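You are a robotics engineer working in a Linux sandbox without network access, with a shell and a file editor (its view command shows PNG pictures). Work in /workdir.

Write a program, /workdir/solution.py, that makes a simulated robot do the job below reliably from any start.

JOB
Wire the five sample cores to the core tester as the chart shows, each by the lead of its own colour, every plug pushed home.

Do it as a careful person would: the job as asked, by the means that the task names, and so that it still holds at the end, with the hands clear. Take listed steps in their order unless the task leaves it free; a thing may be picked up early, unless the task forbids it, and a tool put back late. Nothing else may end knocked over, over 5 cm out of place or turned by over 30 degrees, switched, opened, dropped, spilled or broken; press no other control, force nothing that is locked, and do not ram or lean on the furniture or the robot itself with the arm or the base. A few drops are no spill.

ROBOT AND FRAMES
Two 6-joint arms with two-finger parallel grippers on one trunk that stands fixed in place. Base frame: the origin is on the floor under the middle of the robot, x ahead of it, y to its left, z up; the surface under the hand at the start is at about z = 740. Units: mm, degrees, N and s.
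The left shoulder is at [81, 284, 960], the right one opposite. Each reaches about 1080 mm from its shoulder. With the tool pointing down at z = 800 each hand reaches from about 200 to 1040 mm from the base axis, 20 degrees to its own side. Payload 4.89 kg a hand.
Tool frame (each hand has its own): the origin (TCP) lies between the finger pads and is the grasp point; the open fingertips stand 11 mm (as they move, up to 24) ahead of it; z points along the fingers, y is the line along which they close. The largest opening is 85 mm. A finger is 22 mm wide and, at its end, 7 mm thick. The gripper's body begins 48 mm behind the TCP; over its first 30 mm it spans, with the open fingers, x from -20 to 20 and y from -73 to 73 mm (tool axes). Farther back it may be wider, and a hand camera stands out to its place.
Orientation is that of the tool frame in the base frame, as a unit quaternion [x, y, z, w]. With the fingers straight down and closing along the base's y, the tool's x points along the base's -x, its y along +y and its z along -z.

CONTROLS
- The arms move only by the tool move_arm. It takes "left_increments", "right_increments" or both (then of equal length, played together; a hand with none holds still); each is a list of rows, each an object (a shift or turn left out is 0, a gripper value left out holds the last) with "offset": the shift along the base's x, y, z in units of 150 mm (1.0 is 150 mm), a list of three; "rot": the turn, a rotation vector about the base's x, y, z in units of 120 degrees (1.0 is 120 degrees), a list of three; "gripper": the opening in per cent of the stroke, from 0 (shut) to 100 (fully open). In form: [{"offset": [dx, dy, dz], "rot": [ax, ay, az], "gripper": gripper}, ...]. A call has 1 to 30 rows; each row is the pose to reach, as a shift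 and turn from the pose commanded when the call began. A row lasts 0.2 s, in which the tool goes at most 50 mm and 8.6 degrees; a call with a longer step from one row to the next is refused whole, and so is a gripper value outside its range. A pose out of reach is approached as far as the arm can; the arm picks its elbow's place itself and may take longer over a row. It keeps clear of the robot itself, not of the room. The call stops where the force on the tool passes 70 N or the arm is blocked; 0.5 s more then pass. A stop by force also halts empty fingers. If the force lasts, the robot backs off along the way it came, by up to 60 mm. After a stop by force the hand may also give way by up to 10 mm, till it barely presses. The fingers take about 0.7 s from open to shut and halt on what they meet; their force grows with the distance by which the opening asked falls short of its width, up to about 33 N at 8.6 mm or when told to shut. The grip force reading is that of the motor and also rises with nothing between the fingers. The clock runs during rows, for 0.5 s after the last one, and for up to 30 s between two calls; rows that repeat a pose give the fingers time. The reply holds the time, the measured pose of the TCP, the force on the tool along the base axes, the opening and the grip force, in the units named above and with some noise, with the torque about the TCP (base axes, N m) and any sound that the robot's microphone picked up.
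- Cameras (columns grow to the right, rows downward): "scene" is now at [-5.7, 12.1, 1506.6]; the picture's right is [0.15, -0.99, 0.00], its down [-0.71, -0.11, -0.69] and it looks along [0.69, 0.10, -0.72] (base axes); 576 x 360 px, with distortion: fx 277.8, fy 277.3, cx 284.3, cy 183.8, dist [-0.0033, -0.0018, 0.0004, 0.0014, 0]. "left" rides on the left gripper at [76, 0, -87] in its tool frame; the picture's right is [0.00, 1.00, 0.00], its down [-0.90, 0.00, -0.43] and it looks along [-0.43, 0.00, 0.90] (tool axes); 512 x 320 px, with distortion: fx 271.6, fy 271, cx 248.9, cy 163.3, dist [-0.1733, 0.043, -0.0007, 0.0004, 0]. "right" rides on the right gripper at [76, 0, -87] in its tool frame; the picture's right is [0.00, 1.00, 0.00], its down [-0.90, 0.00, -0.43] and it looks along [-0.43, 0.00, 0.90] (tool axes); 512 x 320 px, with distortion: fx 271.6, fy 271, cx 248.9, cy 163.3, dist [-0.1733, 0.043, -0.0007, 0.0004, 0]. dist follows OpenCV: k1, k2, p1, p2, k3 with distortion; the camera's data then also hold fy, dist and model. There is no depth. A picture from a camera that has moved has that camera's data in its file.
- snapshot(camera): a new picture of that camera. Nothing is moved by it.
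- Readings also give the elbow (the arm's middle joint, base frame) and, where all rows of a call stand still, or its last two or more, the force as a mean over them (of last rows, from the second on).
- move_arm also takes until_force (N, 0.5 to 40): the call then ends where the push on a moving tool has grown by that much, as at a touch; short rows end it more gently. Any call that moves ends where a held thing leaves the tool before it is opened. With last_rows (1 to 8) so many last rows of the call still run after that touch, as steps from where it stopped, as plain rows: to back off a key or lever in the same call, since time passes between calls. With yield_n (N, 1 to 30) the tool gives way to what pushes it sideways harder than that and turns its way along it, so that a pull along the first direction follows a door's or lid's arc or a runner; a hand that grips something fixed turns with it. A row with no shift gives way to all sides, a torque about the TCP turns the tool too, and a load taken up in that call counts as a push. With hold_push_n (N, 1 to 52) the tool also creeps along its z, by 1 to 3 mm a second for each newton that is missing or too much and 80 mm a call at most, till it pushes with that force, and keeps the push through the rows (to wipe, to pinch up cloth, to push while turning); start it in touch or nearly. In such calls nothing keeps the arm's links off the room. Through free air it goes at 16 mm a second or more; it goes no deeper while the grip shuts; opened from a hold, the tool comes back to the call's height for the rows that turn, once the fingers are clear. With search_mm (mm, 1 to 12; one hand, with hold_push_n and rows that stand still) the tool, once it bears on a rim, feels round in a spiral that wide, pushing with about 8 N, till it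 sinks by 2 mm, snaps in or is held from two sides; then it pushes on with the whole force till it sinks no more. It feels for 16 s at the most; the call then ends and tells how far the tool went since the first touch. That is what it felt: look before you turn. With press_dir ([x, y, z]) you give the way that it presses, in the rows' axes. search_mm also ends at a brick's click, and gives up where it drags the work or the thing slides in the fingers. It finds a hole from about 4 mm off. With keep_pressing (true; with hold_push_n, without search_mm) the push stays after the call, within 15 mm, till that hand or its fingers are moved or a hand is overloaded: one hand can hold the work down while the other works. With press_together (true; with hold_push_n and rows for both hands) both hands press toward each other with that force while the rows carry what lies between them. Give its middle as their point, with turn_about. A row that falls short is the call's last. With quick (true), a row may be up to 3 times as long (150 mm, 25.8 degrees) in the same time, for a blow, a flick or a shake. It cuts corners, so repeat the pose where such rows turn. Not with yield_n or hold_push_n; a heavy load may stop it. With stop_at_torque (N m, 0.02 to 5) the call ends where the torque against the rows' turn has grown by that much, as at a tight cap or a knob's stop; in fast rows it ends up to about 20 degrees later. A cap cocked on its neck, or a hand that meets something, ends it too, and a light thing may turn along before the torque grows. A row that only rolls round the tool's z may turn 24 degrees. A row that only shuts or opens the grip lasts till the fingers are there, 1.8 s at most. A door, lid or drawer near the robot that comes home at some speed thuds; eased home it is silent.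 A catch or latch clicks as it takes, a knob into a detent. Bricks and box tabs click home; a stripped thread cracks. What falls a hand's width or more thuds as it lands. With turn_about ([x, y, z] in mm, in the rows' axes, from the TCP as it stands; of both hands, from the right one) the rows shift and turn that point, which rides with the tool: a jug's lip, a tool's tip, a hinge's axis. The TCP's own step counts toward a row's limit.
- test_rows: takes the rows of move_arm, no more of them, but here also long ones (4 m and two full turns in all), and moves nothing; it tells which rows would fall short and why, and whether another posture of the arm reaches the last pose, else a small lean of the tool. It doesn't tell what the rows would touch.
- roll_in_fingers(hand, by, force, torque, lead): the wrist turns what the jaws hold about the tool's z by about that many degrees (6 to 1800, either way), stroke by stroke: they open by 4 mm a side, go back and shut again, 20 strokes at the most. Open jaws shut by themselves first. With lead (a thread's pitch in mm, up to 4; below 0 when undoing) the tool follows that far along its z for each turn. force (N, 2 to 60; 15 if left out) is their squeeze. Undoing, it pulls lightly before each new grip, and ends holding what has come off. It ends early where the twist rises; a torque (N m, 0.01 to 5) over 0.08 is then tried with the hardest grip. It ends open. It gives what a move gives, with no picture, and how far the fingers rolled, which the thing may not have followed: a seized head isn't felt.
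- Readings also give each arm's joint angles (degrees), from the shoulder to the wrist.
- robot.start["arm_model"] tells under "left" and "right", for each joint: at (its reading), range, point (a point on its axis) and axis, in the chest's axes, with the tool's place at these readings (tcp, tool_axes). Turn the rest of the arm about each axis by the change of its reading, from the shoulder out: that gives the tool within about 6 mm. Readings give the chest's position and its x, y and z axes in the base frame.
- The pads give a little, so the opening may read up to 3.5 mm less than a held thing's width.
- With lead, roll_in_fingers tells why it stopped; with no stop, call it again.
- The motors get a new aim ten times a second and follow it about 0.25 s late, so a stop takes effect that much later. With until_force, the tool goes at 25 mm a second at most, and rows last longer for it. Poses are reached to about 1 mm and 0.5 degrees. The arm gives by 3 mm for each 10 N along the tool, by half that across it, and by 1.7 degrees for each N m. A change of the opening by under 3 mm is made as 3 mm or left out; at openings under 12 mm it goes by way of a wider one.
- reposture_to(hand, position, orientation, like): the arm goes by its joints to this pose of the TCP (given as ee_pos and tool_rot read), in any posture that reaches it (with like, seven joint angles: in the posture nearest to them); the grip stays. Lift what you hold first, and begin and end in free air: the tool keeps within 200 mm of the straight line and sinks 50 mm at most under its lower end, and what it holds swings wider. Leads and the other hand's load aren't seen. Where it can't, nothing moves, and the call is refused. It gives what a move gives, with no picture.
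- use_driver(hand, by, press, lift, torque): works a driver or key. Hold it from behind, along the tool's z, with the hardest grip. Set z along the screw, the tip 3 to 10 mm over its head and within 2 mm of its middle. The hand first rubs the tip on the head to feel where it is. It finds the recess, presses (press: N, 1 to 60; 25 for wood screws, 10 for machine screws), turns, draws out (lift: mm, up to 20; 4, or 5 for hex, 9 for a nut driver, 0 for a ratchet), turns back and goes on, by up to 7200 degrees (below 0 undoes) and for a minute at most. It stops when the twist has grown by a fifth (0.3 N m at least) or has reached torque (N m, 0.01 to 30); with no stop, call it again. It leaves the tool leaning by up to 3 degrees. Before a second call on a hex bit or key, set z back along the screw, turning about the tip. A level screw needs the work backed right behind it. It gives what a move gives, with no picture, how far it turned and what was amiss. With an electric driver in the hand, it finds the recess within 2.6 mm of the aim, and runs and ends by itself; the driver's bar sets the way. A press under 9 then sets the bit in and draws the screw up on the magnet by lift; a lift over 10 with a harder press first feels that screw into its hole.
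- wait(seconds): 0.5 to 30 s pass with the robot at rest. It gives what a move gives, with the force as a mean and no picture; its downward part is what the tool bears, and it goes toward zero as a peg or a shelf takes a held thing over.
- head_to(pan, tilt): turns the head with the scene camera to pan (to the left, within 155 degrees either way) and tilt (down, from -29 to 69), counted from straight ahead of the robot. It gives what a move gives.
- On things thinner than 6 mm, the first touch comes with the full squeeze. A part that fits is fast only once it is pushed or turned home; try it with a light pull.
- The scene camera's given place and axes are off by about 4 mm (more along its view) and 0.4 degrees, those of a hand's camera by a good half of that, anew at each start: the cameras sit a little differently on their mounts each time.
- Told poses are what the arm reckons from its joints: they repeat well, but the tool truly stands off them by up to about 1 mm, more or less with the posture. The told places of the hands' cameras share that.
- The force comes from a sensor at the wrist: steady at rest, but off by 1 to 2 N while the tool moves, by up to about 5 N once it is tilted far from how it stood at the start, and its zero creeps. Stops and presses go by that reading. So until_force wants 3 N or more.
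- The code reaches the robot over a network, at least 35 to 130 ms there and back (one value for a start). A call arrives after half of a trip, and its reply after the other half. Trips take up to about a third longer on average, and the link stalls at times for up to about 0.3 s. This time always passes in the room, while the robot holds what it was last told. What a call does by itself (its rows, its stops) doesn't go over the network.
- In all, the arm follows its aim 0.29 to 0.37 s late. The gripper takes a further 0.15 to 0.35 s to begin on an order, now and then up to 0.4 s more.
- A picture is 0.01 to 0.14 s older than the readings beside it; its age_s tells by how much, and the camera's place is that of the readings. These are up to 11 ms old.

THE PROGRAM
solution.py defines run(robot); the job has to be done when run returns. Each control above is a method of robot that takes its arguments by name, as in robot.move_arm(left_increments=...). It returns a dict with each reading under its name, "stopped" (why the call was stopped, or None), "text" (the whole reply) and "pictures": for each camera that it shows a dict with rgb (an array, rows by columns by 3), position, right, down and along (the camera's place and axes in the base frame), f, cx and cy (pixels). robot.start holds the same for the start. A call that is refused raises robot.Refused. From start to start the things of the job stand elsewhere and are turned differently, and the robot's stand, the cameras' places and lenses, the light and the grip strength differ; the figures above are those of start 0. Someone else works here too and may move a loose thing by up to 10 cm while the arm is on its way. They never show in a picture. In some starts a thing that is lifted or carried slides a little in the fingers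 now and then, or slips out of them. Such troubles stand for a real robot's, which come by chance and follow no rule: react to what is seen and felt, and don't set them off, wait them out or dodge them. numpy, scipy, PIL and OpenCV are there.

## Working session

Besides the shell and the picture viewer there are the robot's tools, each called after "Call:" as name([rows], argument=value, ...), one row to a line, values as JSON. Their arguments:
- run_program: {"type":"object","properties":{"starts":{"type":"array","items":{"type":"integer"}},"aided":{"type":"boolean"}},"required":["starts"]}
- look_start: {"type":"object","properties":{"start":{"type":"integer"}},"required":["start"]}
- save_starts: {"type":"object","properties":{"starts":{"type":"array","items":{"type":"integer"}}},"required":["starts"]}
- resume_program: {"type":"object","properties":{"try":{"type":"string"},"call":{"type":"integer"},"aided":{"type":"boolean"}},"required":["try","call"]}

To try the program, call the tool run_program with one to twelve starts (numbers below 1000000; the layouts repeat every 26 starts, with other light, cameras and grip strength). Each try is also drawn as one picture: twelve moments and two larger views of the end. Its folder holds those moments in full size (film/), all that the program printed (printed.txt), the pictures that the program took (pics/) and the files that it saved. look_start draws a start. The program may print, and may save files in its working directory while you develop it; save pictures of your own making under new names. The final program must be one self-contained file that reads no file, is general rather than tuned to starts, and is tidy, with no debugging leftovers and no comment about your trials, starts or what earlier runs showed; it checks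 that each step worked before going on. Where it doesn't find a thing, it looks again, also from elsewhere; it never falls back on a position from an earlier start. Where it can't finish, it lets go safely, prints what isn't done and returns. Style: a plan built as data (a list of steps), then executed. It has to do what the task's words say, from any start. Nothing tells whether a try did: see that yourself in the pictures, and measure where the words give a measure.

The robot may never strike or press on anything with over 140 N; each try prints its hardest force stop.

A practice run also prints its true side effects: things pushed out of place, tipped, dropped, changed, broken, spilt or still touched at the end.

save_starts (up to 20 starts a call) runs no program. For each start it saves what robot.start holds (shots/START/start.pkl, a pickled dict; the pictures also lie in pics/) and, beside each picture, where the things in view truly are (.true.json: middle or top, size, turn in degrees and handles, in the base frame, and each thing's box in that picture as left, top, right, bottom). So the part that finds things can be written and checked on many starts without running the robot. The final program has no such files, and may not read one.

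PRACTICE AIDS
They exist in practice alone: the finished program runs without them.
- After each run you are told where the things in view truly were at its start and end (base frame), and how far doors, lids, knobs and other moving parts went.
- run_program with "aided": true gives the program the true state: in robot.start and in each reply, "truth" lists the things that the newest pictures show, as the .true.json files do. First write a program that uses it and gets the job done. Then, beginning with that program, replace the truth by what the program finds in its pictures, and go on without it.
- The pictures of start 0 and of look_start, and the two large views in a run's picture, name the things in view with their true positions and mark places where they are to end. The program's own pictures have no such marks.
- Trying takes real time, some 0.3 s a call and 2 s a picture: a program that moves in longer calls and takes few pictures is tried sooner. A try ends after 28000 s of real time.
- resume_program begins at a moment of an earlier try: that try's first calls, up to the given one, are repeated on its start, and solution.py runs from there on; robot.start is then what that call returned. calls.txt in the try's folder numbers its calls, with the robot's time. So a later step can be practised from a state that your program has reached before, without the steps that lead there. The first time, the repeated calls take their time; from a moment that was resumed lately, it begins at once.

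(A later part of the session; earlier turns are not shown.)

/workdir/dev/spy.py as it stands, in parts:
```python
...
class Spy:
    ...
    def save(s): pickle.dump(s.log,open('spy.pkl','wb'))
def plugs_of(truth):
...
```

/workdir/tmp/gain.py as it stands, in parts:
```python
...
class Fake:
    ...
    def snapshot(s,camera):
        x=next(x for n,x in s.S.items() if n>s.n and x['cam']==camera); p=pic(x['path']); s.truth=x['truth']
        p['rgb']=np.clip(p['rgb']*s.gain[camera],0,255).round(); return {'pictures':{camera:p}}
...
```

Call:
run_program(starts=[4007,4016,4021,4022,4010,4011,4013,4015,4009,4005,4023,4024])

```text
start 4007: the program ran to its end; ended at 508 s after 240 calls; force stops 0; side effects: none; picture: runs/051_start4007/film.png
truly, at the start (base frame, mm): grey test lead middle [795.0, 5.0, 742.0]; test plug middle [862.0, 253.0, 746.0], turned 158.0 degrees; test plug middle [731.0, -244.0, 746.0], turned -13.0 degrees; green test lead middle [630.0, 110.0, 743.0]; test plug middle [610.0, 367.0, 746.0], turned 5.0 degrees; test plug middle [647.0, -147.0, 746.0], turned -177.0 degrees; brown test lead middle [740.0, 205.0, 743.0]; test plug middle [747.0, 463.0, 746.0], turned -1.0 degrees; test plug middle [731.0, -53.0, 746.0], turned 178.0 degrees; blue test lead middle [756.0, 115.0, 743.0]; test plug middle [768.0, 373.0, 746.0], turned -2.0 degrees; test plug middle [743.0, -142.0, 746.0], turned 177.0 degrees; black test lead middle [786.0, 50.0, 743.0]; test plug middle [802.0, 307.0, 746.0], turned -4.0 degrees; test plug middle [778.0, -206.0, 746.0], turned 170.0 degrees
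truly, at the end (base frame, mm): grey test lead middle [734.0, 117.0, 759.0]; test plug middle [863.0, 25.0, 785.0], turned -87.0 degrees; test plug middle [863.0, 211.0, 785.0], turned -92.0 degrees; green test lead middle [762.0, 115.0, 768.0]; test plug middle [863.0, 295.0, 785.0], turned -55.0 degrees; test plug middle [863.0, -59.0, 785.0], turned 109.0 degrees; brown test lead middle [738.0, 215.0, 760.0]; test plug middle [863.0, 337.0, 785.0], turned -86.0 degrees; test plug middle [863.0, 109.0, 785.0], turned -96.0 degrees; blue test lead middle [778.0, 181.0, 774.0]; test plug middle [863.0, 379.0, 785.0], turned -81.0 degrees; test plug middle [863.0, -17.0, 785.0], turned -136.0 degrees; black test lead middle [734.0, 154.0, 758.0]; test plug middle [863.0, 253.0, 785.0], turned 24.0 degrees; test plug middle [863.0, 67.0, 785.0], turned 123.0 degrees
The chart shows brown to 1, black to 2, grey to 3, blue to 4, green to 5.
All five cores are wired.

start 4016: the program ran to its end; ended at 569 s after 276 calls; force stops 0; side effects: none; picture: runs/051_start4016/film.png
truly, at the start (base frame, mm): grey test lead middle [777.0, 253.0, 743.0]; test plug middle [767.0, 508.0, 746.0], turned -173.0 degrees; test plug middle [837.0, 12.0, 746.0], turned 28.0 degrees; green test lead middle [691.0, 158.0, 743.0]; test plug middle [675.0, 415.0, 746.0], turned 4.0 degrees; test plug middle [704.0, -100.0, 746.0], turned -177.0 degrees; brown test lead middle [751.0, 47.0, 744.0]; test plug middle [714.0, 301.0, 746.0], turned 12.0 degrees; test plug middle [774.0, -209.0, 746.0], turned -176.0 degrees; blue test lead middle [742.0, 129.0, 744.0]; test plug middle [720.0, 386.0, 746.0], turned 5.0 degrees; test plug middle [753.0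, -129.0, 747.0], turned -154.0 degrees; black test lead middle [770.0, 12.0, 743.0]; test plug middle [830.0, 263.0, 746.0], turned 160.0 degrees; test plug middle [732.0, -243.0, 746.0], turned -6.0 degrees
truly, at the end (base frame, mm): grey test lead middle [736.0, 127.0, 758.0]; test plug middle [863.0, 211.0, 785.0], turned -75.0 degrees; test plug middle [863.0, 25.0, 785.0], turned 95.0 degrees; green test lead middle [761.0, 116.0, 774.0]; test plug middle [863.0, 295.0, 785.0], turned 81.0 degrees; test plug middle [863.0, -59.0, 785.0], turned 103.0 degrees; brown test lead middle [740.0, 211.0, 762.0]; test plug middle [863.0, 337.0, 785.0], turned -91.0 degrees; test plug middle [863.0, 109.0, 785.0], turned -90.0 degrees; blue test lead middle [776.0, 177.0, 774.0]; test plug middle [863.0, 379.0, 785.0], turned -81.0 degrees; test plug middle [863.0, -17.0, 785.0], turned -95.0 degrees; black test lead middle [735.0, 163.0, 763.0]; test plug middle [863.0, 253.0, 785.0], turned 79.0 degrees; test plug middle [863.0, 67.0, 785.0], turned -94.0 degrees
The chart shows brown to 1, black to 2, grey to 3, blue to 4, green to 5.
All five cores are wired.

start 4021: the program ran to its end; ended at 775 s after 346 calls; force stops 0; side effects: none; picture: runs/051_start4021/film.png
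truly, at the start (base frame, mm): grey test lead middle [669.0, 137.0, 743.0]; test plug middle [670.0, 391.0, 746.0], turned 5.0 degrees; test plug middle [667.0, -114.0, 746.0], turned -167.0 degrees; green test lead middle [708.0, 121.0, 743.0]; test plug middle [705.0, 379.0, 746.0], turned 1.0 degrees; test plug middle [709.0, -137.0, 746.0], turned 180.0 degrees; brown test lead middle [684.0, 12.0, 744.0]; test plug middle [635.0, 263.0, 746.0], turned 8.0 degrees; test plug middle [700.0, -244.0, 746.0], turned -178.0 degrees; blue test lead middle [821.0, 167.0, 743.0]; test plug middle [859.0, 416.0, 746.0], turned -1.0 degrees; test plug middle [821.0, -73.0, 747.0], turned -143.0 degrees; black test lead middle [795.0, -46.0, 743.0]; test plug middle [796.0, 201.0, 747.0], turned -148.0 degrees; test plug middle [768.0, -297.0, 747.0], turned 4.0 degrees
truly, at the end (base frame, mm): grey test lead middle [734.0, 64.0, 758.0]; test plug middle [863.0, -25.0, 785.0], turned -89.0 degrees; test plug middle [863.0, 161.0, 785.0], turned -97.0 degrees; green test lead middle [762.0, 66.0, 768.0]; test plug middle [863.0, 245.0, 785.0], turned -79.0 degrees; test plug middle [863.0, -109.0, 785.0], turned 152.0 degrees; brown test lead middle [739.0, 166.0, 760.0]; test plug middle [863.0, 59.0, 785.0], turned -90.0 degrees; test plug middle [863.0, 287.0, 785.0], turned -90.0 degrees; blue test lead middle [779.0, 130.0, 774.0]; test plug middle [863.0, -67.0, 785.0], turned -85.0 degrees; test plug middle [863.0, 329.0, 785.0], turned 95.0 degrees; black test lead middle [736.0, 117.0, 759.0]; test plug middle [863.0, 203.0, 785.0], turned 79.0 degrees; test plug middle [863.0, 17.0, 785.0], turned 99.0 degrees
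The chart shows brown to 1, black to 2, grey to 3, blue to 4, green to 5.
All five cores are wired.

start 4022: the program ran to its end; ended at 584 s after 276 calls; force stops 0; side effects: none; picture: runs/051_start4022/film.png
truly, at the start (base frame, mm): grey test lead middle [684.0, -70.0, 743.0]; test plug middle [645.0, 185.0, 746.0], turned 4.0 degrees; test plug middle [706.0, -327.0, 746.0], turned 177.0 degrees; green test lead middle [673.0, -45.0, 743.0]; test plug middle [706.0, 201.0, 746.0], turned 11.0 degrees; test plug middle [640.0, -293.0, 746.0], turned -175.0 degrees; brown test lead middle [838.0, -116.0, 743.0]; test plug middle [843.0, 141.0, 746.0], turned -1.0 degrees; test plug middle [832.0, -374.0, 746.0], turned 178.0 degrees; blue test lead middle [799.0, 86.0, 743.0]; test plug middle [858.0, 333.0, 746.0], turned -8.0 degrees; test plug middle [780.0, -163.0, 746.0], turned -170.0 degrees; black test lead middle [824.0, -11.0, 743.0]; test plug middle [820.0, 246.0, 746.0], turned 1.0 degrees; test plug middle [819.0, -269.0, 746.0], turned 178.0 degrees
truly, at the end (base frame, mm): grey test lead middle [733.0, -35.0, 762.0]; test plug middle [863.0, 61.0, 785.0], turned -7.0 degrees; test plug middle [863.0, -125.0, 785.0], turned -174.0 degrees; green test lead middle [762.0, -34.0, 766.0]; test plug middle [863.0, 145.0, 785.0], turned -81.0 degrees; test plug middle [863.0, -209.0, 785.0], turned -100.0 degrees; brown test lead middle [737.0, 66.0, 762.0]; test plug middle [863.0, -41.0, 785.0], turned 90.0 degrees; test plug middle [863.0, 187.0, 785.0], turned 90.0 degrees; blue test lead middle [785.0, 31.0, 758.0]; test plug middle [863.0, 229.0, 785.0], turned -82.0 degrees; test plug middle [863.0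, -167.0, 785.0], turned -102.0 degrees; black test lead middle [734.0, 5.0, 758.0]; test plug middle [863.0, 103.0, 785.0], turned 81.0 degrees; test plug middle [863.0, -83.0, 785.0], turned 92.0 degrees
The chart shows brown to 1, black to 2, grey to 3, blue to 4, green to 5.
All five cores are wired.

start 4010: the program ran to its end; ended at 518 s after 258 calls; force stops 0; side effects: none; picture: runs/051_start4010/film.png
truly, at the start (base frame, mm): grey test lead middle [672.0, -72.0, 742.0]; test plug middle [682.0, 186.0, 746.0], turned 120.0 degrees; test plug middle [662.0, -330.0, 746.0], turned 1.0 degrees; green test lead middle [636.0, 47.0, 743.0]; test plug middle [643.0, 305.0, 746.0], turned -1.0 degrees; test plug middle [626.0, -211.0, 746.0], turned 178.0 degrees; brown test lead middle [844.0, -77.0, 743.0]; test plug middle [833.0, 180.0, 746.0], turned 3.0 degrees; test plug middle [852.0, -335.0, 746.0], turned -179.0 degrees; blue test lead middle [737.0, 79.0, 743.0]; test plug middle [768.0, 328.0, 746.0], turned 155.0 degrees; test plug middle [780.0, -173.0, 746.0], turned 11.0 degrees; black test lead middle [750.0, -14.0, 743.0]; test plug middle [798.0, 233.0, 746.0], turned 179.0 degrees; test plug middle [722.0, -258.0, 746.0], turned 15.0 degrees
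truly, at the end (base frame, mm): grey test lead middle [734.0, 14.0, 759.0]; test plug middle [863.0, 111.0, 785.0], turned 84.0 degrees; test plug middle [863.0, -75.0, 785.0], turned 96.0 degrees; green test lead middle [762.0, 17.0, 768.0]; test plug middle [863.0, 195.0, 785.0], turned -52.0 degrees; test plug middle [863.0, -159.0, 785.0], turned 116.0 degrees; brown test lead middle [738.0, 117.0, 758.0]; test plug middle [863.0, 237.0, 785.0], turned 84.0 degrees; test plug middle [863.0, 9.0, 785.0], turned 100.0 degrees; blue test lead middle [779.0, 80.0, 773.0]; test plug middle [863.0, 279.0, 785.0], turned -53.0 degrees; test plug middle [863.0, -117.0, 785.0], turned 96.0 degrees; black test lead middle [734.0, 55.0, 759.0]; test plug middle [863.0, 153.0, 785.0], turned 88.0 degrees; test plug middle [863.0, -33.0, 785.0], turned 95.0 degrees
The chart shows brown to 1, black to 2, grey to 3, blue to 4, green to 5.
All five cores are wired.

start 4011: the program ran to its end; ended at 519 s after 252 calls; force stops 0; side effects: none; picture: runs/051_start4011/film.png
truly, at the start (base frame, mm): grey test lead middle [631.0, 16.0, 742.0]; test plug middle [620.0, 274.0, 746.0], turned 125.0 degrees; test plug middle [642.0, -241.0, 746.0], turned 5.0 degrees; green test lead middle [675.0, 106.0, 743.0]; test plug middle [643.0, 362.0, 746.0], turned 7.0 degrees; test plug middle [714.0, -149.0, 747.0], turned -155.0 degrees; brown test lead middle [804.0, -79.0, 743.0]; test plug middle [719.0, 164.0, 747.0], turned 12.0 degrees; test plug middle [867.0, -329.0, 746.0], turned -168.0 degrees; blue test lead middle [729.0, 26.0, 742.0]; test plug middle [774.0, 280.0, 746.0], turned 153.0 degrees; test plug middle [683.0, -228.0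, 746.0], turned -4.0 degrees; black test lead middle [805.0, 65.0, 743.0]; test plug middle [857.0, 316.0, 746.0], turned -9.0 degrees; test plug middle [768.0, -187.0, 746.0], turned -175.0 degrees
truly, at the end (base frame, mm): grey test lead middle [734.0, 14.0, 760.0]; test plug middle [863.0, 111.0, 785.0], turned -1.0 degrees; test plug middle [863.0, -75.0, 785.0], turned -117.0 degrees; green test lead middle [762.0, 16.0, 768.0]; test plug middle [863.0, 195.0, 785.0], turned -84.0 degrees; test plug middle [863.0, -159.0, 785.0], turned -99.0 degrees; brown test lead middle [737.0, 118.0, 760.0]; test plug middle [863.0, 237.0, 785.0], turned -86.0 degrees; test plug middle [863.0, 9.0, 785.0], turned -98.0 degrees; blue test lead middle [779.0, 81.0, 774.0]; test plug middle [863.0, 279.0, 785.0], turned 64.0 degrees; test plug middle [863.0, -117.0, 785.0], turned -137.0 degrees; black test lead middle [734.0, 53.0, 758.0]; test plug middle [863.0, 153.0, 785.0], turned 86.0 degrees; test plug middle [863.0, -33.0, 785.0], turned 110.0 degrees
The chart shows brown to 1, black to 2, grey to 3, blue to 4, green to 5.
All five cores are wired.

start 4013: the program ran to its end; ended at 558 s after 258 calls; force stops 0; side effects: none; picture: runs/051_start4013/film.png
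truly, at the start (base frame, mm): grey test lead middle [648.0, -195.0, 742.0]; test plug middle [633.0, 63.0, 746.0], turned 58.0 degrees; test plug middle [663.0, -452.0, 746.0], turned 6.0 degrees; green test lead middle [661.0, -3.0, 743.0]; test plug middle [629.0, 252.0, 746.0], turned 7.0 degrees; test plug middle [691.0, -260.0, 746.0], turned -174.0 degrees; brown test lead middle [799.0, -158.0, 743.0]; test plug middle [736.0, 92.0, 746.0], turned 13.0 degrees; test plug middle [859.0, -409.0, 746.0], turned -167.0 degrees; blue test lead middle [829.0, 56.0, 743.0]; test plug middle [820.0, 314.0, 746.0], turned -177.0 degrees; test plug middle [839.0, -202.0, 746.0], turned 3.0 degrees; black test lead middle [797.0, -64.0, 744.0]; test plug middle [809.0, 190.0, 746.0], turned 6.0 degrees; test plug middle [765.0, -319.0, 746.0], turned 175.0 degrees
truly, at the end (base frame, mm): grey test lead middle [734.0, -84.0, 761.0]; test plug middle [863.0, 11.0, 785.0], turned 82.0 degrees; test plug middle [863.0, -175.0, 785.0], turned 96.0 degrees; green test lead middle [762.0, -84.0, 769.0]; test plug middle [863.0, 95.0, 785.0], turned -64.0 degrees; test plug middle [863.0, -259.0, 785.0], turned 102.0 degrees; brown test lead middle [739.0, 16.0, 757.0]; test plug middle [863.0, 137.0, 785.0], turned 86.0 degrees; test plug middle [863.0, -91.0, 785.0], turned 104.0 degrees; blue test lead middle [781.0, -19.0, 770.0]; test plug middle [863.0, 179.0, 785.0], turned -68.0 degrees; test plug middle [863.0, -217.0, 785.0], turned 91.0 degrees; black test lead middle [734.0, -43.0, 760.0]; test plug middle [863.0, -133.0, 785.0], turned -84.0 degrees; test plug middle [863.0, 53.0, 785.0], turned -87.0 degrees
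The chart shows brown to 1, black to 2, grey to 3, blue to 4, green to 5.
All five cores are wired.

start 4015: the program ran to its end; ended at 512 s after 240 calls; force stops 0; side effects: none; picture: runs/051_start4015/film.png
truly, at the start (base frame, mm): grey test lead middle [644.0, 14.0, 742.0]; test plug middle [639.0, 272.0, 746.0], turned 124.0 degrees; test plug middle [650.0, -244.0, 746.0], turned 4.0 degrees; green test lead middle [705.0, 82.0, 743.0]; test plug middle [698.0, 340.0, 746.0], turned 2.0 degrees; test plug middle [709.0, -176.0, 746.0], turned -179.0 degrees; brown test lead middle [743.0, -31.0, 743.0]; test plug middle [743.0, 227.0, 746.0], turned 0.0 degrees; test plug middle [741.0, -289.0, 746.0], turned 179.0 degrees; blue test lead middle [844.0, 176.0, 742.0]; test plug middle [859.0, 434.0, 746.0], turned 52.0 degrees; test plug middle [830.0, -81.0, 746.0], turned 0.0 degrees; black test lead middle [813.0, 52.0, 743.0]; test plug middle [841.0, 308.0, 746.0], turned -6.0 degrees; test plug middle [783.0, -205.0, 746.0], turned 173.0 degrees
truly, at the end (base frame, mm): grey test lead middle [734.0, 14.0, 760.0]; test plug middle [863.0, 111.0, 785.0], turned -64.0 degrees; test plug middle [863.0, -75.0, 785.0], turned 99.0 degrees; green test lead middle [761.0, 17.0, 769.0]; test plug middle [863.0, 195.0, 785.0], turned -83.0 degrees; test plug middle [863.0, -159.0, 785.0], turned -97.0 degrees; brown test lead middle [737.0, 120.0, 760.0]; test plug middle [863.0, 237.0, 785.0], turned -60.0 degrees; test plug middle [863.0, 9.0, 785.0], turned -108.0 degrees; blue test lead middle [786.0, 81.0, 758.0]; test plug middle [863.0, 279.0, 785.0], turned 40.0 degrees; test plug middle [863.0, -117.0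, 785.0], turned 96.0 degrees; black test lead middle [734.0, 54.0, 758.0]; test plug middle [863.0, -33.0, 785.0], turned -84.0 degrees; test plug middle [863.0, 153.0, 785.0], turned -94.0 degrees
The chart shows brown to 1, black to 2, grey to 3, blue to 4, green to 5.
All five cores are wired.

start 4009: the program ran to its end; ended at 517 s after 240 calls; force stops 0; side effects: none; picture: runs/051_start4009/film.png
truly, at the start (base frame, mm): grey test lead middle [755.0, -115.0, 743.0]; test plug middle [744.0, 142.0, 746.0], turned 7.0 degrees; test plug middle [754.0, -372.0, 746.0], turned 179.0 degrees; green test lead middle [800.0, 116.0, 743.0]; test plug middle [801.0, 371.0, 746.0], turned 173.0 degrees; test plug middle [855.0, -133.0, 746.0], turned 16.0 degrees; brown test lead middle [689.0, -18.0, 743.0]; test plug middle [636.0, 234.0, 746.0], turned 13.0 degrees; test plug middle [745.0, -269.0, 746.0], turned -173.0 degrees; blue test lead middle [744.0, -36.0, 742.0]; test plug middle [775.0, 217.0, 746.0], turned 164.0 degrees; test plug middle [690.0, -287.0, 746.0], turned 3.0 degrees; black test lead middle [823.0, -11.0, 743.0]; test plug middle [836.0, 245.0, 746.0], turned 178.0 degrees; test plug middle [819.0, -268.0, 746.0], turned 2.0 degrees
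truly, at the end (base frame, mm): grey test lead middle [734.0, -35.0, 759.0]; test plug middle [863.0, 61.0, 785.0], turned -86.0 degrees; test plug middle [863.0, -125.0, 785.0], turned -93.0 degrees; green test lead middle [764.0, -35.0, 767.0]; test plug middle [863.0, -209.0, 785.0], turned -90.0 degrees; test plug middle [863.0, 145.0, 785.0], turned -91.0 degrees; brown test lead middle [737.0, 66.0, 760.0]; test plug middle [863.0, 187.0, 785.0], turned -86.0 degrees; test plug middle [863.0, -41.0, 785.0], turned -97.0 degrees; blue test lead middle [778.0, 31.0, 774.0]; test plug middle [863.0, 229.0, 785.0], turned -84.0 degrees; test plug middle [863.0, -167.0, 785.0], turned -96.0 degrees; black test lead middle [734.0, 4.0, 758.0]; test plug middle [863.0, 103.0, 785.0], turned 86.0 degrees; test plug middle [863.0, -83.0, 785.0], turned 95.0 degrees
The chart shows brown to 1, black to 2, grey to 3, blue to 4, green to 5.
All five cores are wired.

start 4005: the program ran to its end; ended at 544 s after 258 calls; force stops 0; side effects: none; picture: runs/051_start4005/film.png
truly, at the start (base frame, mm): grey test lead middle [630.0, 18.0, 742.0]; test plug middle [641.0, 275.0, 746.0], turned 120.0 degrees; test plug middle [619.0, -240.0, 746.0], turned 0.0 degrees; green test lead middle [788.0, 223.0, 743.0]; test plug middle [747.0, 478.0, 746.0], turned 9.0 degrees; test plug middle [817.0, -33.0, 746.0], turned -179.0 degrees; brown test lead middle [696.0, -14.0, 743.0]; test plug middle [732.0, 242.0, 746.0], turned -8.0 degrees; test plug middle [658.0, -269.0, 746.0], turned 171.0 degrees; blue test lead middle [812.0, 186.0, 743.0]; test plug middle [844.0, 440.0, 746.0], turned -7.0 degrees; test plug middle [780.0, -68.0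, 746.0], turned 177.0 degrees; black test lead middle [846.0, -29.0, 743.0]; test plug middle [840.0, 229.0, 746.0], turned 1.0 degrees; test plug middle [847.0, -287.0, 746.0], turned -180.0 degrees
truly, at the end (base frame, mm): grey test lead middle [733.0, 64.0, 763.0]; test plug middle [863.0, 161.0, 785.0], turned 84.0 degrees; test plug middle [863.0, -25.0, 785.0], turned 111.0 degrees; green test lead middle [763.0, 66.0, 764.0]; test plug middle [863.0, 245.0, 785.0], turned -83.0 degrees; test plug middle [863.0, -109.0, 785.0], turned -97.0 degrees; brown test lead middle [737.0, 169.0, 761.0]; test plug middle [863.0, 287.0, 785.0], turned 77.0 degrees; test plug middle [863.0, 59.0, 785.0], turned 101.0 degrees; blue test lead middle [780.0, 131.0, 771.0]; test plug middle [863.0, 329.0, 785.0], turned 89.0 degrees; test plug middle [863.0, -67.0, 785.0], turned 99.0 degrees; black test lead middle [735.0, 102.0, 756.0]; test plug middle [863.0, 203.0, 785.0], turned 87.0 degrees; test plug middle [863.0, 17.0, 785.0], turned 95.0 degrees
The chart shows brown to 1, black to 2, grey to 3, blue to 4, green to 5.
All five cores are wired.

start 4023: the program ran to its end; ended at 489 s after 240 calls; force stops 0; side effects: none; picture: runs/051_start4023/film.png
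truly, at the start (base frame, mm): grey test lead middle [625.0, -14.0, 742.0]; test plug middle [605.0, 243.0, 746.0], turned 127.0 degrees; test plug middle [645.0, -271.0, 746.0], turned 7.0 degrees; green test lead middle [824.0, 196.0, 743.0]; test plug middle [808.0, 453.0, 746.0], turned 4.0 degrees; test plug middle [837.0, -62.0, 746.0], turned -177.0 degrees; brown test lead middle [780.0, -39.0, 743.0]; test plug middle [742.0, 216.0, 746.0], turned 9.0 degrees; test plug middle [817.0, -294.0, 746.0], turned -172.0 degrees; blue test lead middle [687.0, 23.0, 742.0]; test plug middle [645.0, 278.0, 746.0], turned 132.0 degrees; test plug middle [728.0, -231.0, 746.0], turned 12.0 degrees; black test lead middle [806.0, 69.0, 743.0]; test plug middle [801.0, 327.0, 746.0], turned 1.0 degrees; test plug middle [808.0, -189.0, 746.0], turned -180.0 degrees
truly, at the end (base frame, mm): grey test lead middle [734.0, 13.0, 761.0]; test plug middle [863.0, 111.0, 785.0], turned -93.0 degrees; test plug middle [863.0, -75.0, 785.0], turned 101.0 degrees; green test lead middle [765.0, 15.0, 759.0]; test plug middle [863.0, 195.0, 785.0], turned -8.0 degrees; test plug middle [863.0, -159.0, 785.0], turned 94.0 degrees; brown test lead middle [738.0, 118.0, 760.0]; test plug middle [863.0, 237.0, 785.0], turned 67.0 degrees; test plug middle [863.0, 9.0, 785.0], turned 104.0 degrees; blue test lead middle [779.0, 81.0, 774.0]; test plug middle [863.0, 279.0, 785.0], turned 83.0 degrees; test plug middle [863.0, -117.0, 785.0], turned 95.0 degrees; black test lead middle [733.0, 54.0, 759.0]; test plug middle [863.0, 153.0, 785.0], turned -87.0 degrees; test plug middle [863.0, -33.0, 785.0], turned -93.0 degrees
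The chart shows brown to 1, black to 2, grey to 3, blue to 4, green to 5.
All five cores are wired.

start 4024: the program ran to its end; ended at 450 s after 216 calls; force stops 0; side effects: none; picture: runs/051_start4024/film.png
truly, at the start (base frame, mm): grey test lead middle [623.0, -100.0, 742.0]; test plug middle [637.0, 158.0, 746.0], turned 119.0 degrees; test plug middle [608.0, -357.0, 746.0], turned -1.0 degrees; green test lead middle [702.0, 56.0, 743.0]; test plug middle [703.0, 314.0, 746.0], turned 0.0 degrees; test plug middle [700.0, -202.0, 746.0], turned 179.0 degrees; brown test lead middle [825.0, -74.0, 744.0]; test plug middle [753.0, 172.0, 746.0], turned 11.0 degrees; test plug middle [869.0, -327.0, 746.0], turned -169.0 degrees; blue test lead middle [834.0, 130.0, 743.0]; test plug middle [858.0, 384.0, 746.0], turned 3.0 degrees; test plug middle [777.0, -120.0, 746.0], turned 169.0 degrees; black test lead middle [751.0, -69.0, 744.0]; test plug middle [819.0, 172.0, 746.0], turned -8.0 degrees; test plug middle [770.0, -303.0, 746.0], turned -151.0 degrees
truly, at the end (base frame, mm): grey test lead middle [733.0, -35.0, 762.0]; test plug middle [863.0, 61.0, 785.0], turned 45.0 degrees; test plug middle [863.0, -125.0, 785.0], turned -140.0 degrees; green test lead middle [761.0, -33.0, 771.0]; test plug middle [863.0, 145.0, 785.0], turned 75.0 degrees; test plug middle [863.0, -209.0, 785.0], turned 117.0 degrees; brown test lead middle [737.0, 70.0, 759.0]; test plug middle [863.0, 187.0, 785.0], turned -70.0 degrees; test plug middle [863.0, -41.0, 785.0], turned 166.0 degrees; blue test lead middle [779.0, 31.0, 772.0]; test plug middle [863.0, 229.0, 785.0], turned -76.0 degrees; test plug middle [863.0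, -167.0, 785.0], turned -96.0 degrees; black test lead middle [734.0, 7.0, 758.0]; test plug middle [863.0, 103.0, 785.0], turned -79.0 degrees; test plug middle [863.0, -83.0, 785.0], turned -91.0 degrees
The chart shows brown to 1, black to 2, grey to 3, blue to 4, green to 5.
All five cores are wired.
```

View /workdir/runs/051_start4021/film.png

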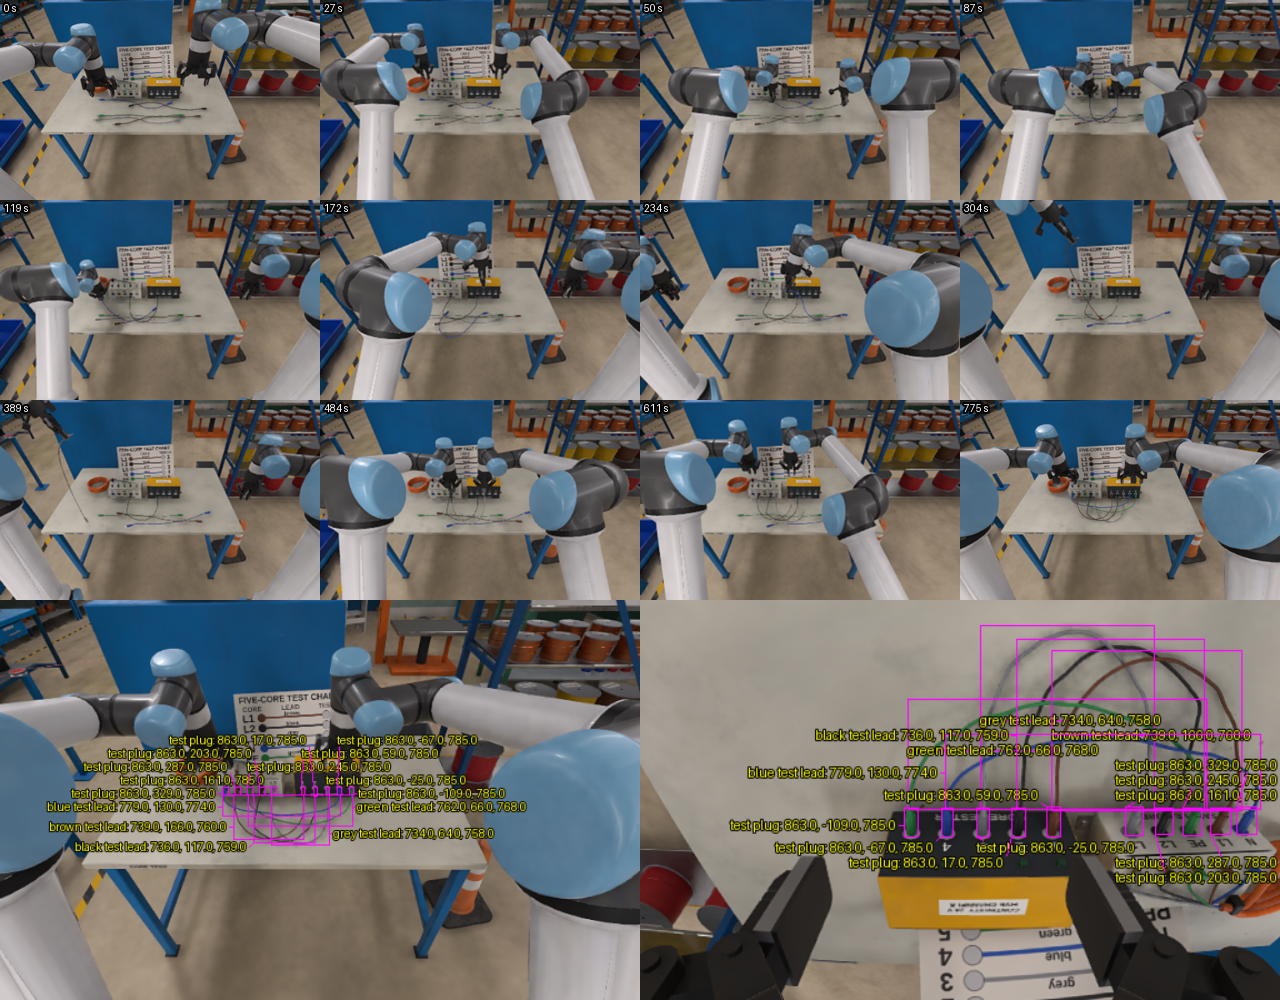

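```bash
cd /workdir; sed -n 330,456p dev/parts/1_vision.py; sed -n 512,620p dev/parts/1_vision.py; grep -h -i "stop" runs/051_*/calls.txt | sed 's/^[0-9]* [0-9.]* s //' | sed 's/row [0-9]*//' | cut -c1-110 | sort | uniq -c | sort -rn | head
```

```text
def distance(plug, other):
    return np.linalg.norm(plug.middle - other.middle)


def bench_mask(view, boxes):
    """The pixels that look at the bench: above the fingers in the picture, and not at a box."""
    height, width = view.rgb.shape[:2]
    mask = np.ones((height, width), np.uint8)
    mask[int(0.585 * height):] = 0
    for box in boxes:
        steps = grid(np.linspace(0, BOX_DEPTH, 8), np.linspace(-1, 1, 16) * BOX_HALF_WIDTH, [0, 40, 80, BOX_HEIGHT])
        corners = box.middle - SOCKET_HEIGHT * UP + steps @ np.array([box.inward, box.leftward, UP])
        pixels = view.project(corners).reshape(8, 16, 4, 2)
        ahead = (((corners - view.position) @ view.axes[:, 2]) > 20).reshape(8, 16, 4)
        for i, j in grid(range(7), range(15)):
            cell = pixels[i:i + 2, j:j + 2][ahead[i:i + 2, j:j + 2]]
            if len(cell) > 2:
                cv2.fillConvexPoly(mask, cv2.convexHull(np.round(cell).astype(np.int32)), 0)
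    return mask > 0


def colour_maps(view, mask, scale):
    """For each lead colour, how much each pixel of a white-balanced view looks like it; scale is in pixels per mm."""
    rgb = cv2.GaussianBlur(view.rgb, (0, 0), max(0.6, 0.5 * scale))
    window = np.ones((int(18 * scale) * 2 + 1,) * 2, np.uint8)
    ground = cv2.erode(np.where(mask, cv2.dilate(rgb.mean(2) * mask, window), np.float32(255)), window)
    light, red, blue = tint(rgb, ground[..., None])
    on_bench = cv2.blur(((red - blue > 0.12) & mask).astype(np.float32), window.shape) < 0.55
    maps = {"green": ramp(-(red + blue) / 2, 0.15, 0.4), "blue": ramp(blue - red / 2, 0.25, 0.6),
            "brown": ramp(red - blue / 2, 0.12, 0.3) * ramp(-light, 0.05, 0.25) * on_bench}
    neutral = 1 - np.max(list(maps.values()), axis=0)
    fringe = cv2.dilate(np.maximum(maps["blue"], maps["green"]), np.ones((3, 3), np.uint8))
    shadow = np.maximum(np.log((np.median(ground[mask]) + 8) / (ground + 8)), 0) if mask.any() else 0
    maps["black"] = ramp(0.35 * shadow - light, 0.55, 0.85) * neutral * on_bench
    maps["grey"] = ramp(blue - red, 0.04, 0.11) * ramp(blue - red, 0.4, 0.25) * ramp(-light, 0.8, 0.6) * (1 - fringe)
    return {colour: (image * mask).astype(np.float32) for colour, image in maps.items()}


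def plug_pattern():
    """Rows of (along, across, cap, weight); cap is toward the side of a rim that a slanting view shows ahead."""
    def rim(place, radius, sign):
        return [(place, radius * np.sin(a), sign * radius * np.cos(a)) for a in np.radians([-50, -25, 0, 25, 50])]

    def sides(places, radius):
        return [(s, side * radius, 0) for s in places for side in (-1, 1)]

    body = np.linspace(BODY_REAR + 1.5, BODY_FRONT - 1.5, 10)
    front_in = [(s - 1.3, t * 0.8, c) for s, t, c in rim(BODY_FRONT, PLUG_RADIUS, 1)]
    front_out = [(s + 1.3, t, c) for s, t, c in rim(BODY_FRONT, PLUG_RADIUS, 1) if abs(t) > 1]
    groups = [(sides(body, 5.2) + sides(body, 2), 0.5), (sides(body, 8) + sides(body, 9.5), -0.5),
              (front_in, 0.2), (front_out + sides([15, 18], 4.5), -0.2),
              (sides([-21, -24], 1.8) + sides([-28, -32, -36], 0.6), 0.3),
              (sides([-23, -26, -30], 6) + sides([-34], 5), -0.3)]
    return np.array([(*point, weight / len(points)) for points, weight in groups for point in points])


PLUG_PATTERN = plug_pattern()


def pattern_pixels(view, middles, axes, pattern):
    """Where pattern rows (along, across, cap) fall in the picture, for each pose of a plug."""
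    sight = middles - view.position
    across = unit(np.cross(axes, sight))
    cap = np.cross(axes, across) * np.sign((axes * sight).sum(1, keepdims=True))
    return view.project(middles[:, None] + pattern[:, :3] @ np.stack([axes, across, cap], 1))


def fit_lying_plug(view, image, colour, place):
    """The pose of a plug lying near a place that best matches a colour map."""
    state = np.array([place[0], place[1], 0.0])
    for steps in (grid(span(10, 2.5), span(10, 2.5), np.arange(0, 360, 12)),
                  grid(span(3, 1), span(3, 1), span(9, 3)), grid(span(1.2, 0.3), span(1.2, 0.3), span(3, 1))):
        poses = state + steps
        middles = np.c_[poses[:, :2], np.full(len(poses), LYING)]
        scores = sample(image, pattern_pixels(view, middles, heading(poses[:, 2]), PLUG_PATTERN)) @ PLUG_PATTERN[:, 3]
        state = poses[scores.argmax()]
    weights = np.maximum(scores - scores.max() + 0.02, 0)
    x, y, yaw = weights @ poses / weights.sum()
    return Plug(colour, np.array([x, y, LYING]), heading(yaw), float(scores.max()))


class Sight:
    """A picture of the bench, sorted by lead colour."""

    def __init__(self, view, boxes):
        centre = view.on_plane(view.matrix[:2, 2] * [1, 0.7], LYING * UP, UP)
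        self.view, self.scale = view, view.matrix[0, 0] / np.linalg.norm(centre - view.position)
        self.mask = bench_mask(view, boxes)
        self.maps = colour_maps(view, self.mask, self.scale)

    def shows(self, points):
        pixels = self.view.project(points)
        return self.view.holds(pixels) & (sample(self.mask.astype(np.float32), pixels) > 0.9)

    def likeness(self, colour, points):
        return sample(self.maps[colour], self.view.project(points))

    def plugs(self, colour, *expected):
        """The plugs of a colour that lie on the bench, best first; expected places are examined in any case."""
        fine, coarse = (cv2.GaussianBlur(self.maps[colour], (0, 0), size * self.scale) for size in (4, 12))
        bulk, places = fine - coarse, list(expected)
        for _ in range(8):
            _, peak, _, pixel = cv2.minMaxLoc(bulk)
            if peak < 0.28:
                break
            cv2.circle(bulk, pixel, int(18 * self.scale), 0, -1)
            places.append(self.view.on_plane(pixel, LYING * UP, UP))
        fits = [fit_lying_plug(self.view, self.maps[colour], colour, place) for place in places]
        return distinct([plug for plug in fits
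                         if plug.score > 0.55 and self.shows(plug.at([BODY_FRONT + 5, BOOT_END])).all()])


def distinct(plugs):
    """The plugs, best first, without those that lie where a better one does."""
    kept = []
    for plug in sorted(plugs, key=lambda p: -p.score):
        if all(distance(plug, other) > (32 if other.colour == plug.colour else 11) for other in kept):
            kept.append(plug)
    return kept


def likeliest(plugs, count):
    """The best choice of so many plugs, or fewer, that one lead can join."""
    choices = [list(chosen) for size in range(count + 1) for chosen in combinations(plugs, size)
               if size < 2 or distance(*chosen) < LEAD_LENGTH + 15]

def held_outline():
    """Pairs of pattern rows, one on either side of an edge that a plug shows between the fingers."""
    def rim(place, radius, sign, offsets, weight):
        caps = [(t, sign * np.sqrt(radius ** 2 - t ** 2)) for t in np.r_[offsets, np.negative(offsets)]]
        return [[(place + 1.25 * k * c / radius, t + 0.6 * k * t / radius, c, weight) for k in (-1, 1)]
                for t, c in caps]

    flanks = [[(place, side * (radius + 0.6 * k), 0, 0.6) for k in (-1, 1)] for side in (-1, 1)
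              for place, radius in ((-23, 3.7), (-25, 3.3), (BOOT_END, 2.9), (-30.5, CABLE_RADIUS))]
    return np.array(rim(BODY_FRONT - 0.4, PLUG_RADIUS, 1, [1, 2.4, 3, 3.6, 4.2, 4.8], 1)
                    + rim(BODY_REAR, PLUG_RADIUS, -1, [4.8, 5.2, 5.6], 0.6)
                    + rim(BODY_REAR + 0.5, PLUG_RADIUS, 1, [1, 2.5, 4], 1.2)
                    + rim(BOOT_END + 1.5, 2.8, -1, [2.3], 0.5) + rim(PIN_TIP - 2, 1.9, 1, [0.3, 1.2], 1) + flanks)


HELD_OUTLINE = held_outline()


def level_axis(pitch):
    """The direction, in the tool frame, that lies level at a pitch of the tool."""
    a = np.radians(pitch)
    return np.stack([-np.cos(a), 0 * a, np.sin(a)], -1)


def fit_held_plug(views, middle, pitch):
    """The middle of a held plug in the tool frame and the pitch at which it lies level, starting from a guess.

    Only edges that stay the same in all views count. A tilted plug sits higher in the fingers.
    """
    slides, tilts = grid(span(15, 0.3), np.arange(-36.0, 22)).T
    sight = unit((middle - views[0].position) * [1, 0, 1])
    middles = middle + np.outer(slides, level_axis(pitch)) - np.outer(0.2 * np.abs(tilts), sight)
    edges = []
    for view in views:
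        pixels = pattern_pixels(view, middles, level_axis(pitch - tilts), HELD_OUTLINE.reshape(-1, 4))
        shades = sample(np.log(cv2.GaussianBlur(view.rgb, (0, 0), 0.6) + 80), pixels).reshape(len(middles), -1, 2, 3)
        edges.append(ramp(np.abs(shades[:, :, 1] - shades[:, :, 0]).max(-1), 0, 0.25))
    scores = (np.average(np.min(edges, axis=0), axis=1, weights=HELD_OUTLINE[:, 0, 3])
              - 0.003 * np.abs(slides) - np.interp(np.abs(tilts), [0, 10, 36], [0, 0.06, 0.08]))
    best = scores.argmax()
    weights = np.maximum(scores - scores[best] + 0.02, 0) * (np.abs(tilts - tilts[best]) < 5)
    slide, tilt = (np.average(values, weights=weights) for values in (slides, tilts))
    if abs(slide) < 2 and abs(tilt) < 2:
        return middle, pitch
    return np.average(middles, axis=0, weights=weights), pitch - tilt


def standing_out(view, plug):
    """How far a plug stands back from where it should be, going by its flanks; None if no plug shows there."""
    places = np.arange(-33.5, -8)
    radii = np.interp(places, [BOOT_END - 0.1, BOOT_END, BODY_REAR - 0.1, BODY_REAR],
                      [CABLE_RADIUS, 2.8, 4.7, PLUG_RADIUS])
    pattern = np.array([(place, side * (radius + step), 0)
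                        for place, radius in zip(places, radii) for side in (-1, 1) for step in (-0.7, 0.7)])
    shifts = grid(np.arange(-2, 14, 0.5), span(1.2, 0.3))
    middles = plug.at(-shifts[:, 0]) + np.outer(shifts[:, 1], plug.leftward)
    pixels = pattern_pixels(view, middles, np.tile(plug.axis, (len(middles), 1)), pattern)
    shades = sample(view.rgb, pixels).reshape(len(middles), -1, 2, 3)
    contrast = np.stack(tint(shades[:, :, 0], shades[:, :, 1]), -1).mean(1) * [0.1, 1, 1]
    scores = contrast @ unit(np.multiply(TINTS[plug.colour], [0.1, 1, 1]))
    return float(shifts[scores.argmax(), 0]) if scores.max() > 0.02 else None
```

```bash
cd /workdir && ls runs/051_start4021/film; python - <<'E'
from PIL import Image
import glob
fs=sorted(glob.glob('/workdir/runs/051_start4021/film/*'))
print(Image.open(fs[0]).size)
fs=[f for f in fs][2:11]
W=Image.new('RGB',(1500,1080))
for i,f in enumerate(fs):
    im=Image.open(f); w,h=im.size
    W.paste(im.crop((int(w*.2),int(h*.2),int(w*.8),int(h*.8))).resize((500,360),Image.LANCZOS),(500*(i%3),360*(i//3)))
W.save('/workdir/tmp/v.png')
E
cut -c1-150 runs/051_start4021/calls.txt | grep -v snapshot | sed -n 18,140p | tr '\n' ';' | sed 's/ s move_arm//g'
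```

```text
00_0s.png
01_27s.png
02_50s.png
03_87s.png
04_119s.png
05_172s.png
06_234s.png
07_304s.png
08_389s.png
09_484s.png
10_611s.png
11_775s.png
(640, 400)
40 42.4;41 45.3;42 46.8;43 49.0;44 50.4;45 52.1;46 68.3;47 72.2;50 74.3;53 77.2;54 80.9;55 84.4;56 87.0;57 88.9;58 91.4;59 93.3;60 95.8;61 97.6;62 102.3;63 104.2;66 106.1;69 111.8;71 112.9;72 115.8;73 117.3;74 118.8;75 119.9;76 141.6;77 145.1;78 148.7 s wait;79 155.4;80 159.1;81 161.9;82 163.6;83 165.7;84 167.6;85 172.3;86 176.4;89 178.3;92 182.9;94 184.0;95 186.9;96 188.4;97 190.0;98 191.1;99 219.9;100 223.6;101 227.2 s wait;102 233.9;103 237.7;104 240.5;105 242.2;106 244.3;107 246.2;108 251.0;109 255.1;112 257.0;115 259.7;118 261.6;121 264.5;124 266.4;127 270.6;130 275.1;132 276.2;133 279.1;134 281.3;135 283.5;136 284.6;137 303.6;138 306.5;139 310.0;140 313.6 s wait;141 320.3;142 324.0;143 326.8;144 328.5;145 330.6;146 332.6;147 337.2;148 341.6;151 343.5;154 346.7;157 348.5;160 351.2;163 353.0;166 357.2;169 361.4;171 362.5;172 365.4;173 366.9;174 368.5;175 369.6;176 389.3;177 391.5;178 395.1;179 398.6 s wait;180 405.4;181 409.2;182 412.0;183 413.7;184 415.8;185 417.7;186 422.5;187 426.6;190 428.6;193 434.0;195 435.2;196 438.1;197 439.6;198 441.1;200 442.2;201 445.1;202 446.8;203 448.3;204 450.2;205 452.4;206 453.3;207 454.2;208 455.7;209 457.2;210 458.6;211 465.3;212 484.1;
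```

View /workdir/tmp/v.png

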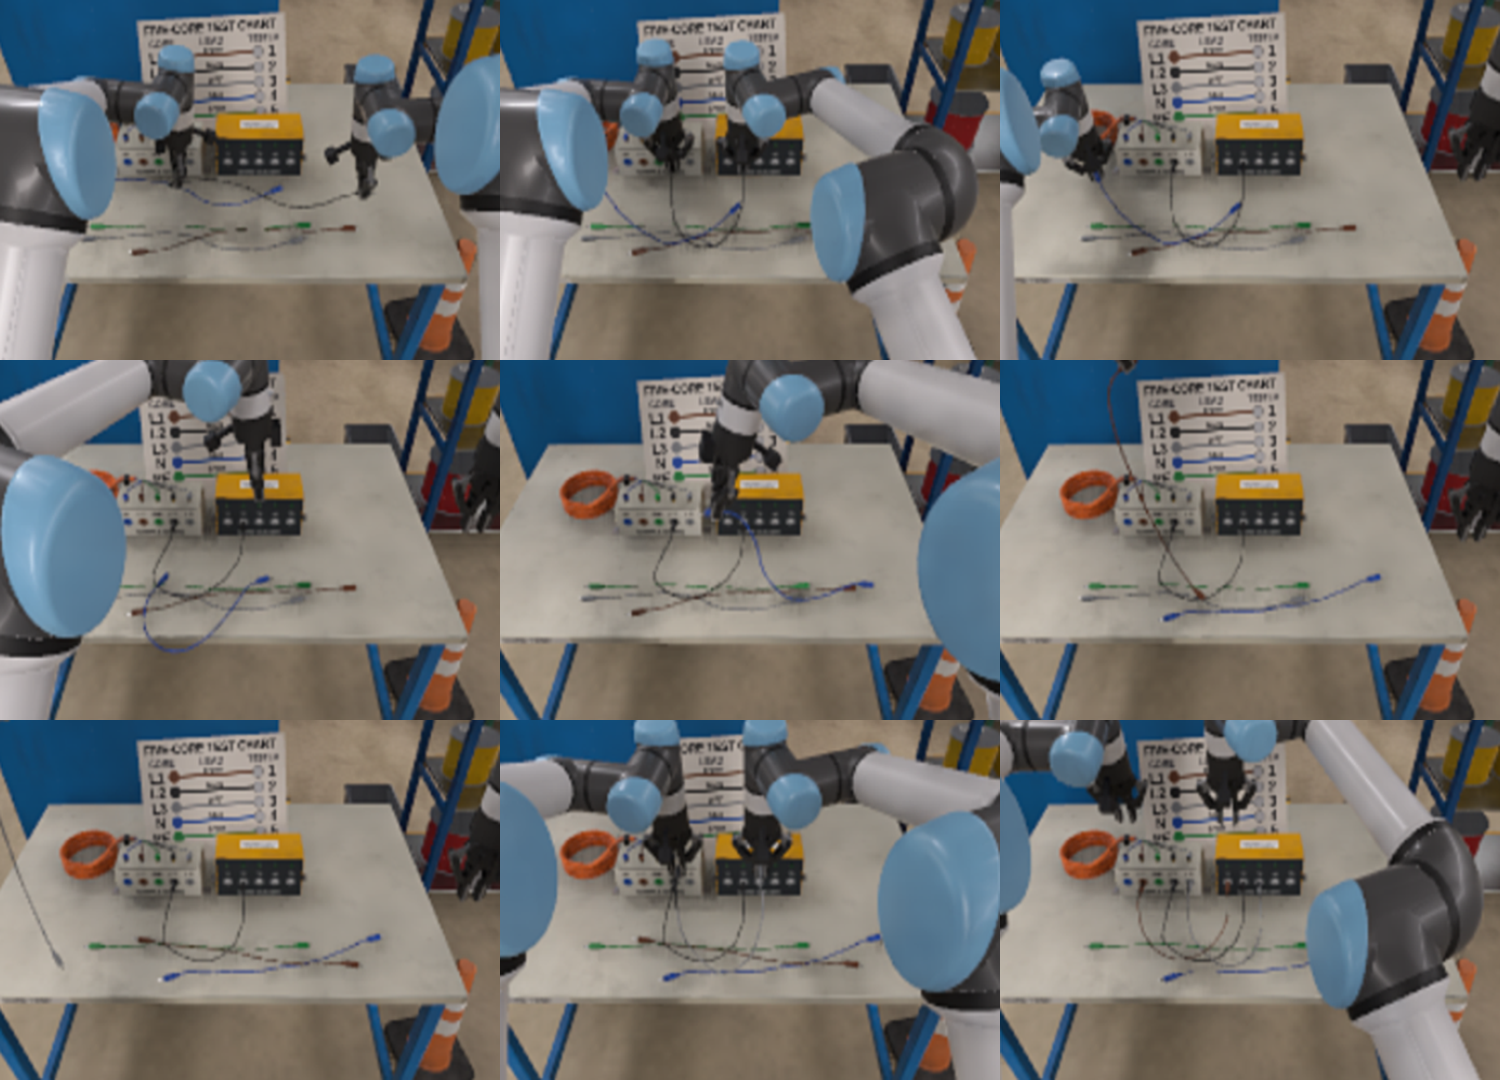

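```bash
cd /workdir && cat > solution.py <<'E'
import sys; sys.path.insert(0,'/workdir/dev')
from spy import plugs_of
def run(robot):
    for cam in ('scene','left'):
        r=robot.snapshot(camera=cam)
        print(cam,[(c,q.round().tolist(),t) for c,q,y,t in plugs_of(r.get('truth')) if c in('black','blue')])
    r=robot.wait(seconds=1); print(r['left_ee_pos'],r['left_ft_force'])
E
```

```text
(no output)
```

Call:
resume_program(try="051_start4021", call=76, aided=true)

```text
start 4021: the program ran to its end; ended at 143 s after 3 calls; force stops 0; side effects: ct blue lead core is still touched; picture: runs/052_start4021/film.png
truly, at the start (base frame, mm): grey test lead middle [669.0, 137.0, 743.0]; test plug middle [670.0, 391.0, 746.0], turned 5.0 degrees; test plug middle [667.0, -114.0, 746.0], turned -167.0 degrees; green test lead middle [708.0, 121.0, 743.0]; test plug middle [705.0, 379.0, 746.0], turned 1.0 degrees; test plug middle [709.0, -137.0, 746.0], turned 180.0 degrees; brown test lead middle [684.0, 12.0, 744.0]; test plug middle [635.0, 263.0, 746.0], turned 8.0 degrees; test plug middle [700.0, -244.0, 746.0], turned -178.0 degrees; blue test lead middle [821.0, 167.0, 743.0]; test plug middle [859.0, 416.0, 746.0], turned -1.0 degrees; test plug middle [821.0, -73.0, 747.0], turned -143.0 degrees; black test lead middle [795.0, -46.0, 743.0]; test plug middle [796.0, 201.0, 747.0], turned -148.0 degrees; test plug middle [768.0, -297.0, 747.0], turned 4.0 degrees
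truly, at the end (base frame, mm): grey test lead middle [670.0, 137.0, 742.0]; test plug middle [671.0, 391.0, 747.0], turned 22.0 degrees; test plug middle [668.0, -115.0, 747.0], turned -172.0 degrees; green test lead middle [709.0, 121.0, 742.0]; test plug middle [706.0, 379.0, 747.0], turned 7.0 degrees; test plug middle [710.0, -137.0, 747.0], turned 18.0 degrees; brown test lead middle [684.0, 12.0, 743.0]; test plug middle [635.0, 264.0, 747.0], turned 17.0 degrees; test plug middle [702.0, -245.0, 747.0], turned 6.0 degrees; blue test lead middle [735.0, 365.0, 1060.0]; test plug middle [725.0, 412.0, 1281.0], turned -100.0 degrees; test plug middle [752.0, 244.0, 833.0], turned 85.0 degrees; black test lead middle [755.0, 152.0, 804.0]; test plug middle [863.0, 203.0, 785.0], turned 83.0 degrees; test plug middle [863.0, 17.0, 785.0], turned 104.0 degrees
scene [('blue', [725.0, 412.0, 1281.0], 115), ('blue', [752.0, 243.0, 833.0], 37), ('black', [863.0, 203.0, 785.0], 90), ('black', [863.0, 17.0, 785.0], 91)]
left [('blue', [725.0, 412.0, 1281.0], 115), ('blue', [752.0, 243.0, 833.0], 37), ('black', [863.0, 203.0, 785.0], 90), ('black', [863.0, 17.0, 785.0], 91)]
[724.6, 428.9, 1295.1] [0.8, 0.3, -1.6]
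```

```bash
cd /workdir && cp tmp/final_051.py solution.py; d=$(ls -d runs/052*); ls $d/pics | tail -4; python - <<'E'
from PIL import Image
import glob
d=glob.glob('/workdir/runs/052*')[0]
a=Image.open(sorted(glob.glob(d+'/pics/*_scene.png'))[-1]); b=Image.open(sorted(glob.glob(d+'/pics/*_left.png'))[-1])
W=Image.new('RGB',(1152,1360)); W.paste(a.resize((1152,720),Image.LANCZOS),(0,0)); W.paste(b.resize((1024,640),Image.LANCZOS),(0,720)); W.save('/workdir/tmp/v.png')
E
```

```text
095_scene.json
095_scene.png
096_left.json
096_left.png
```

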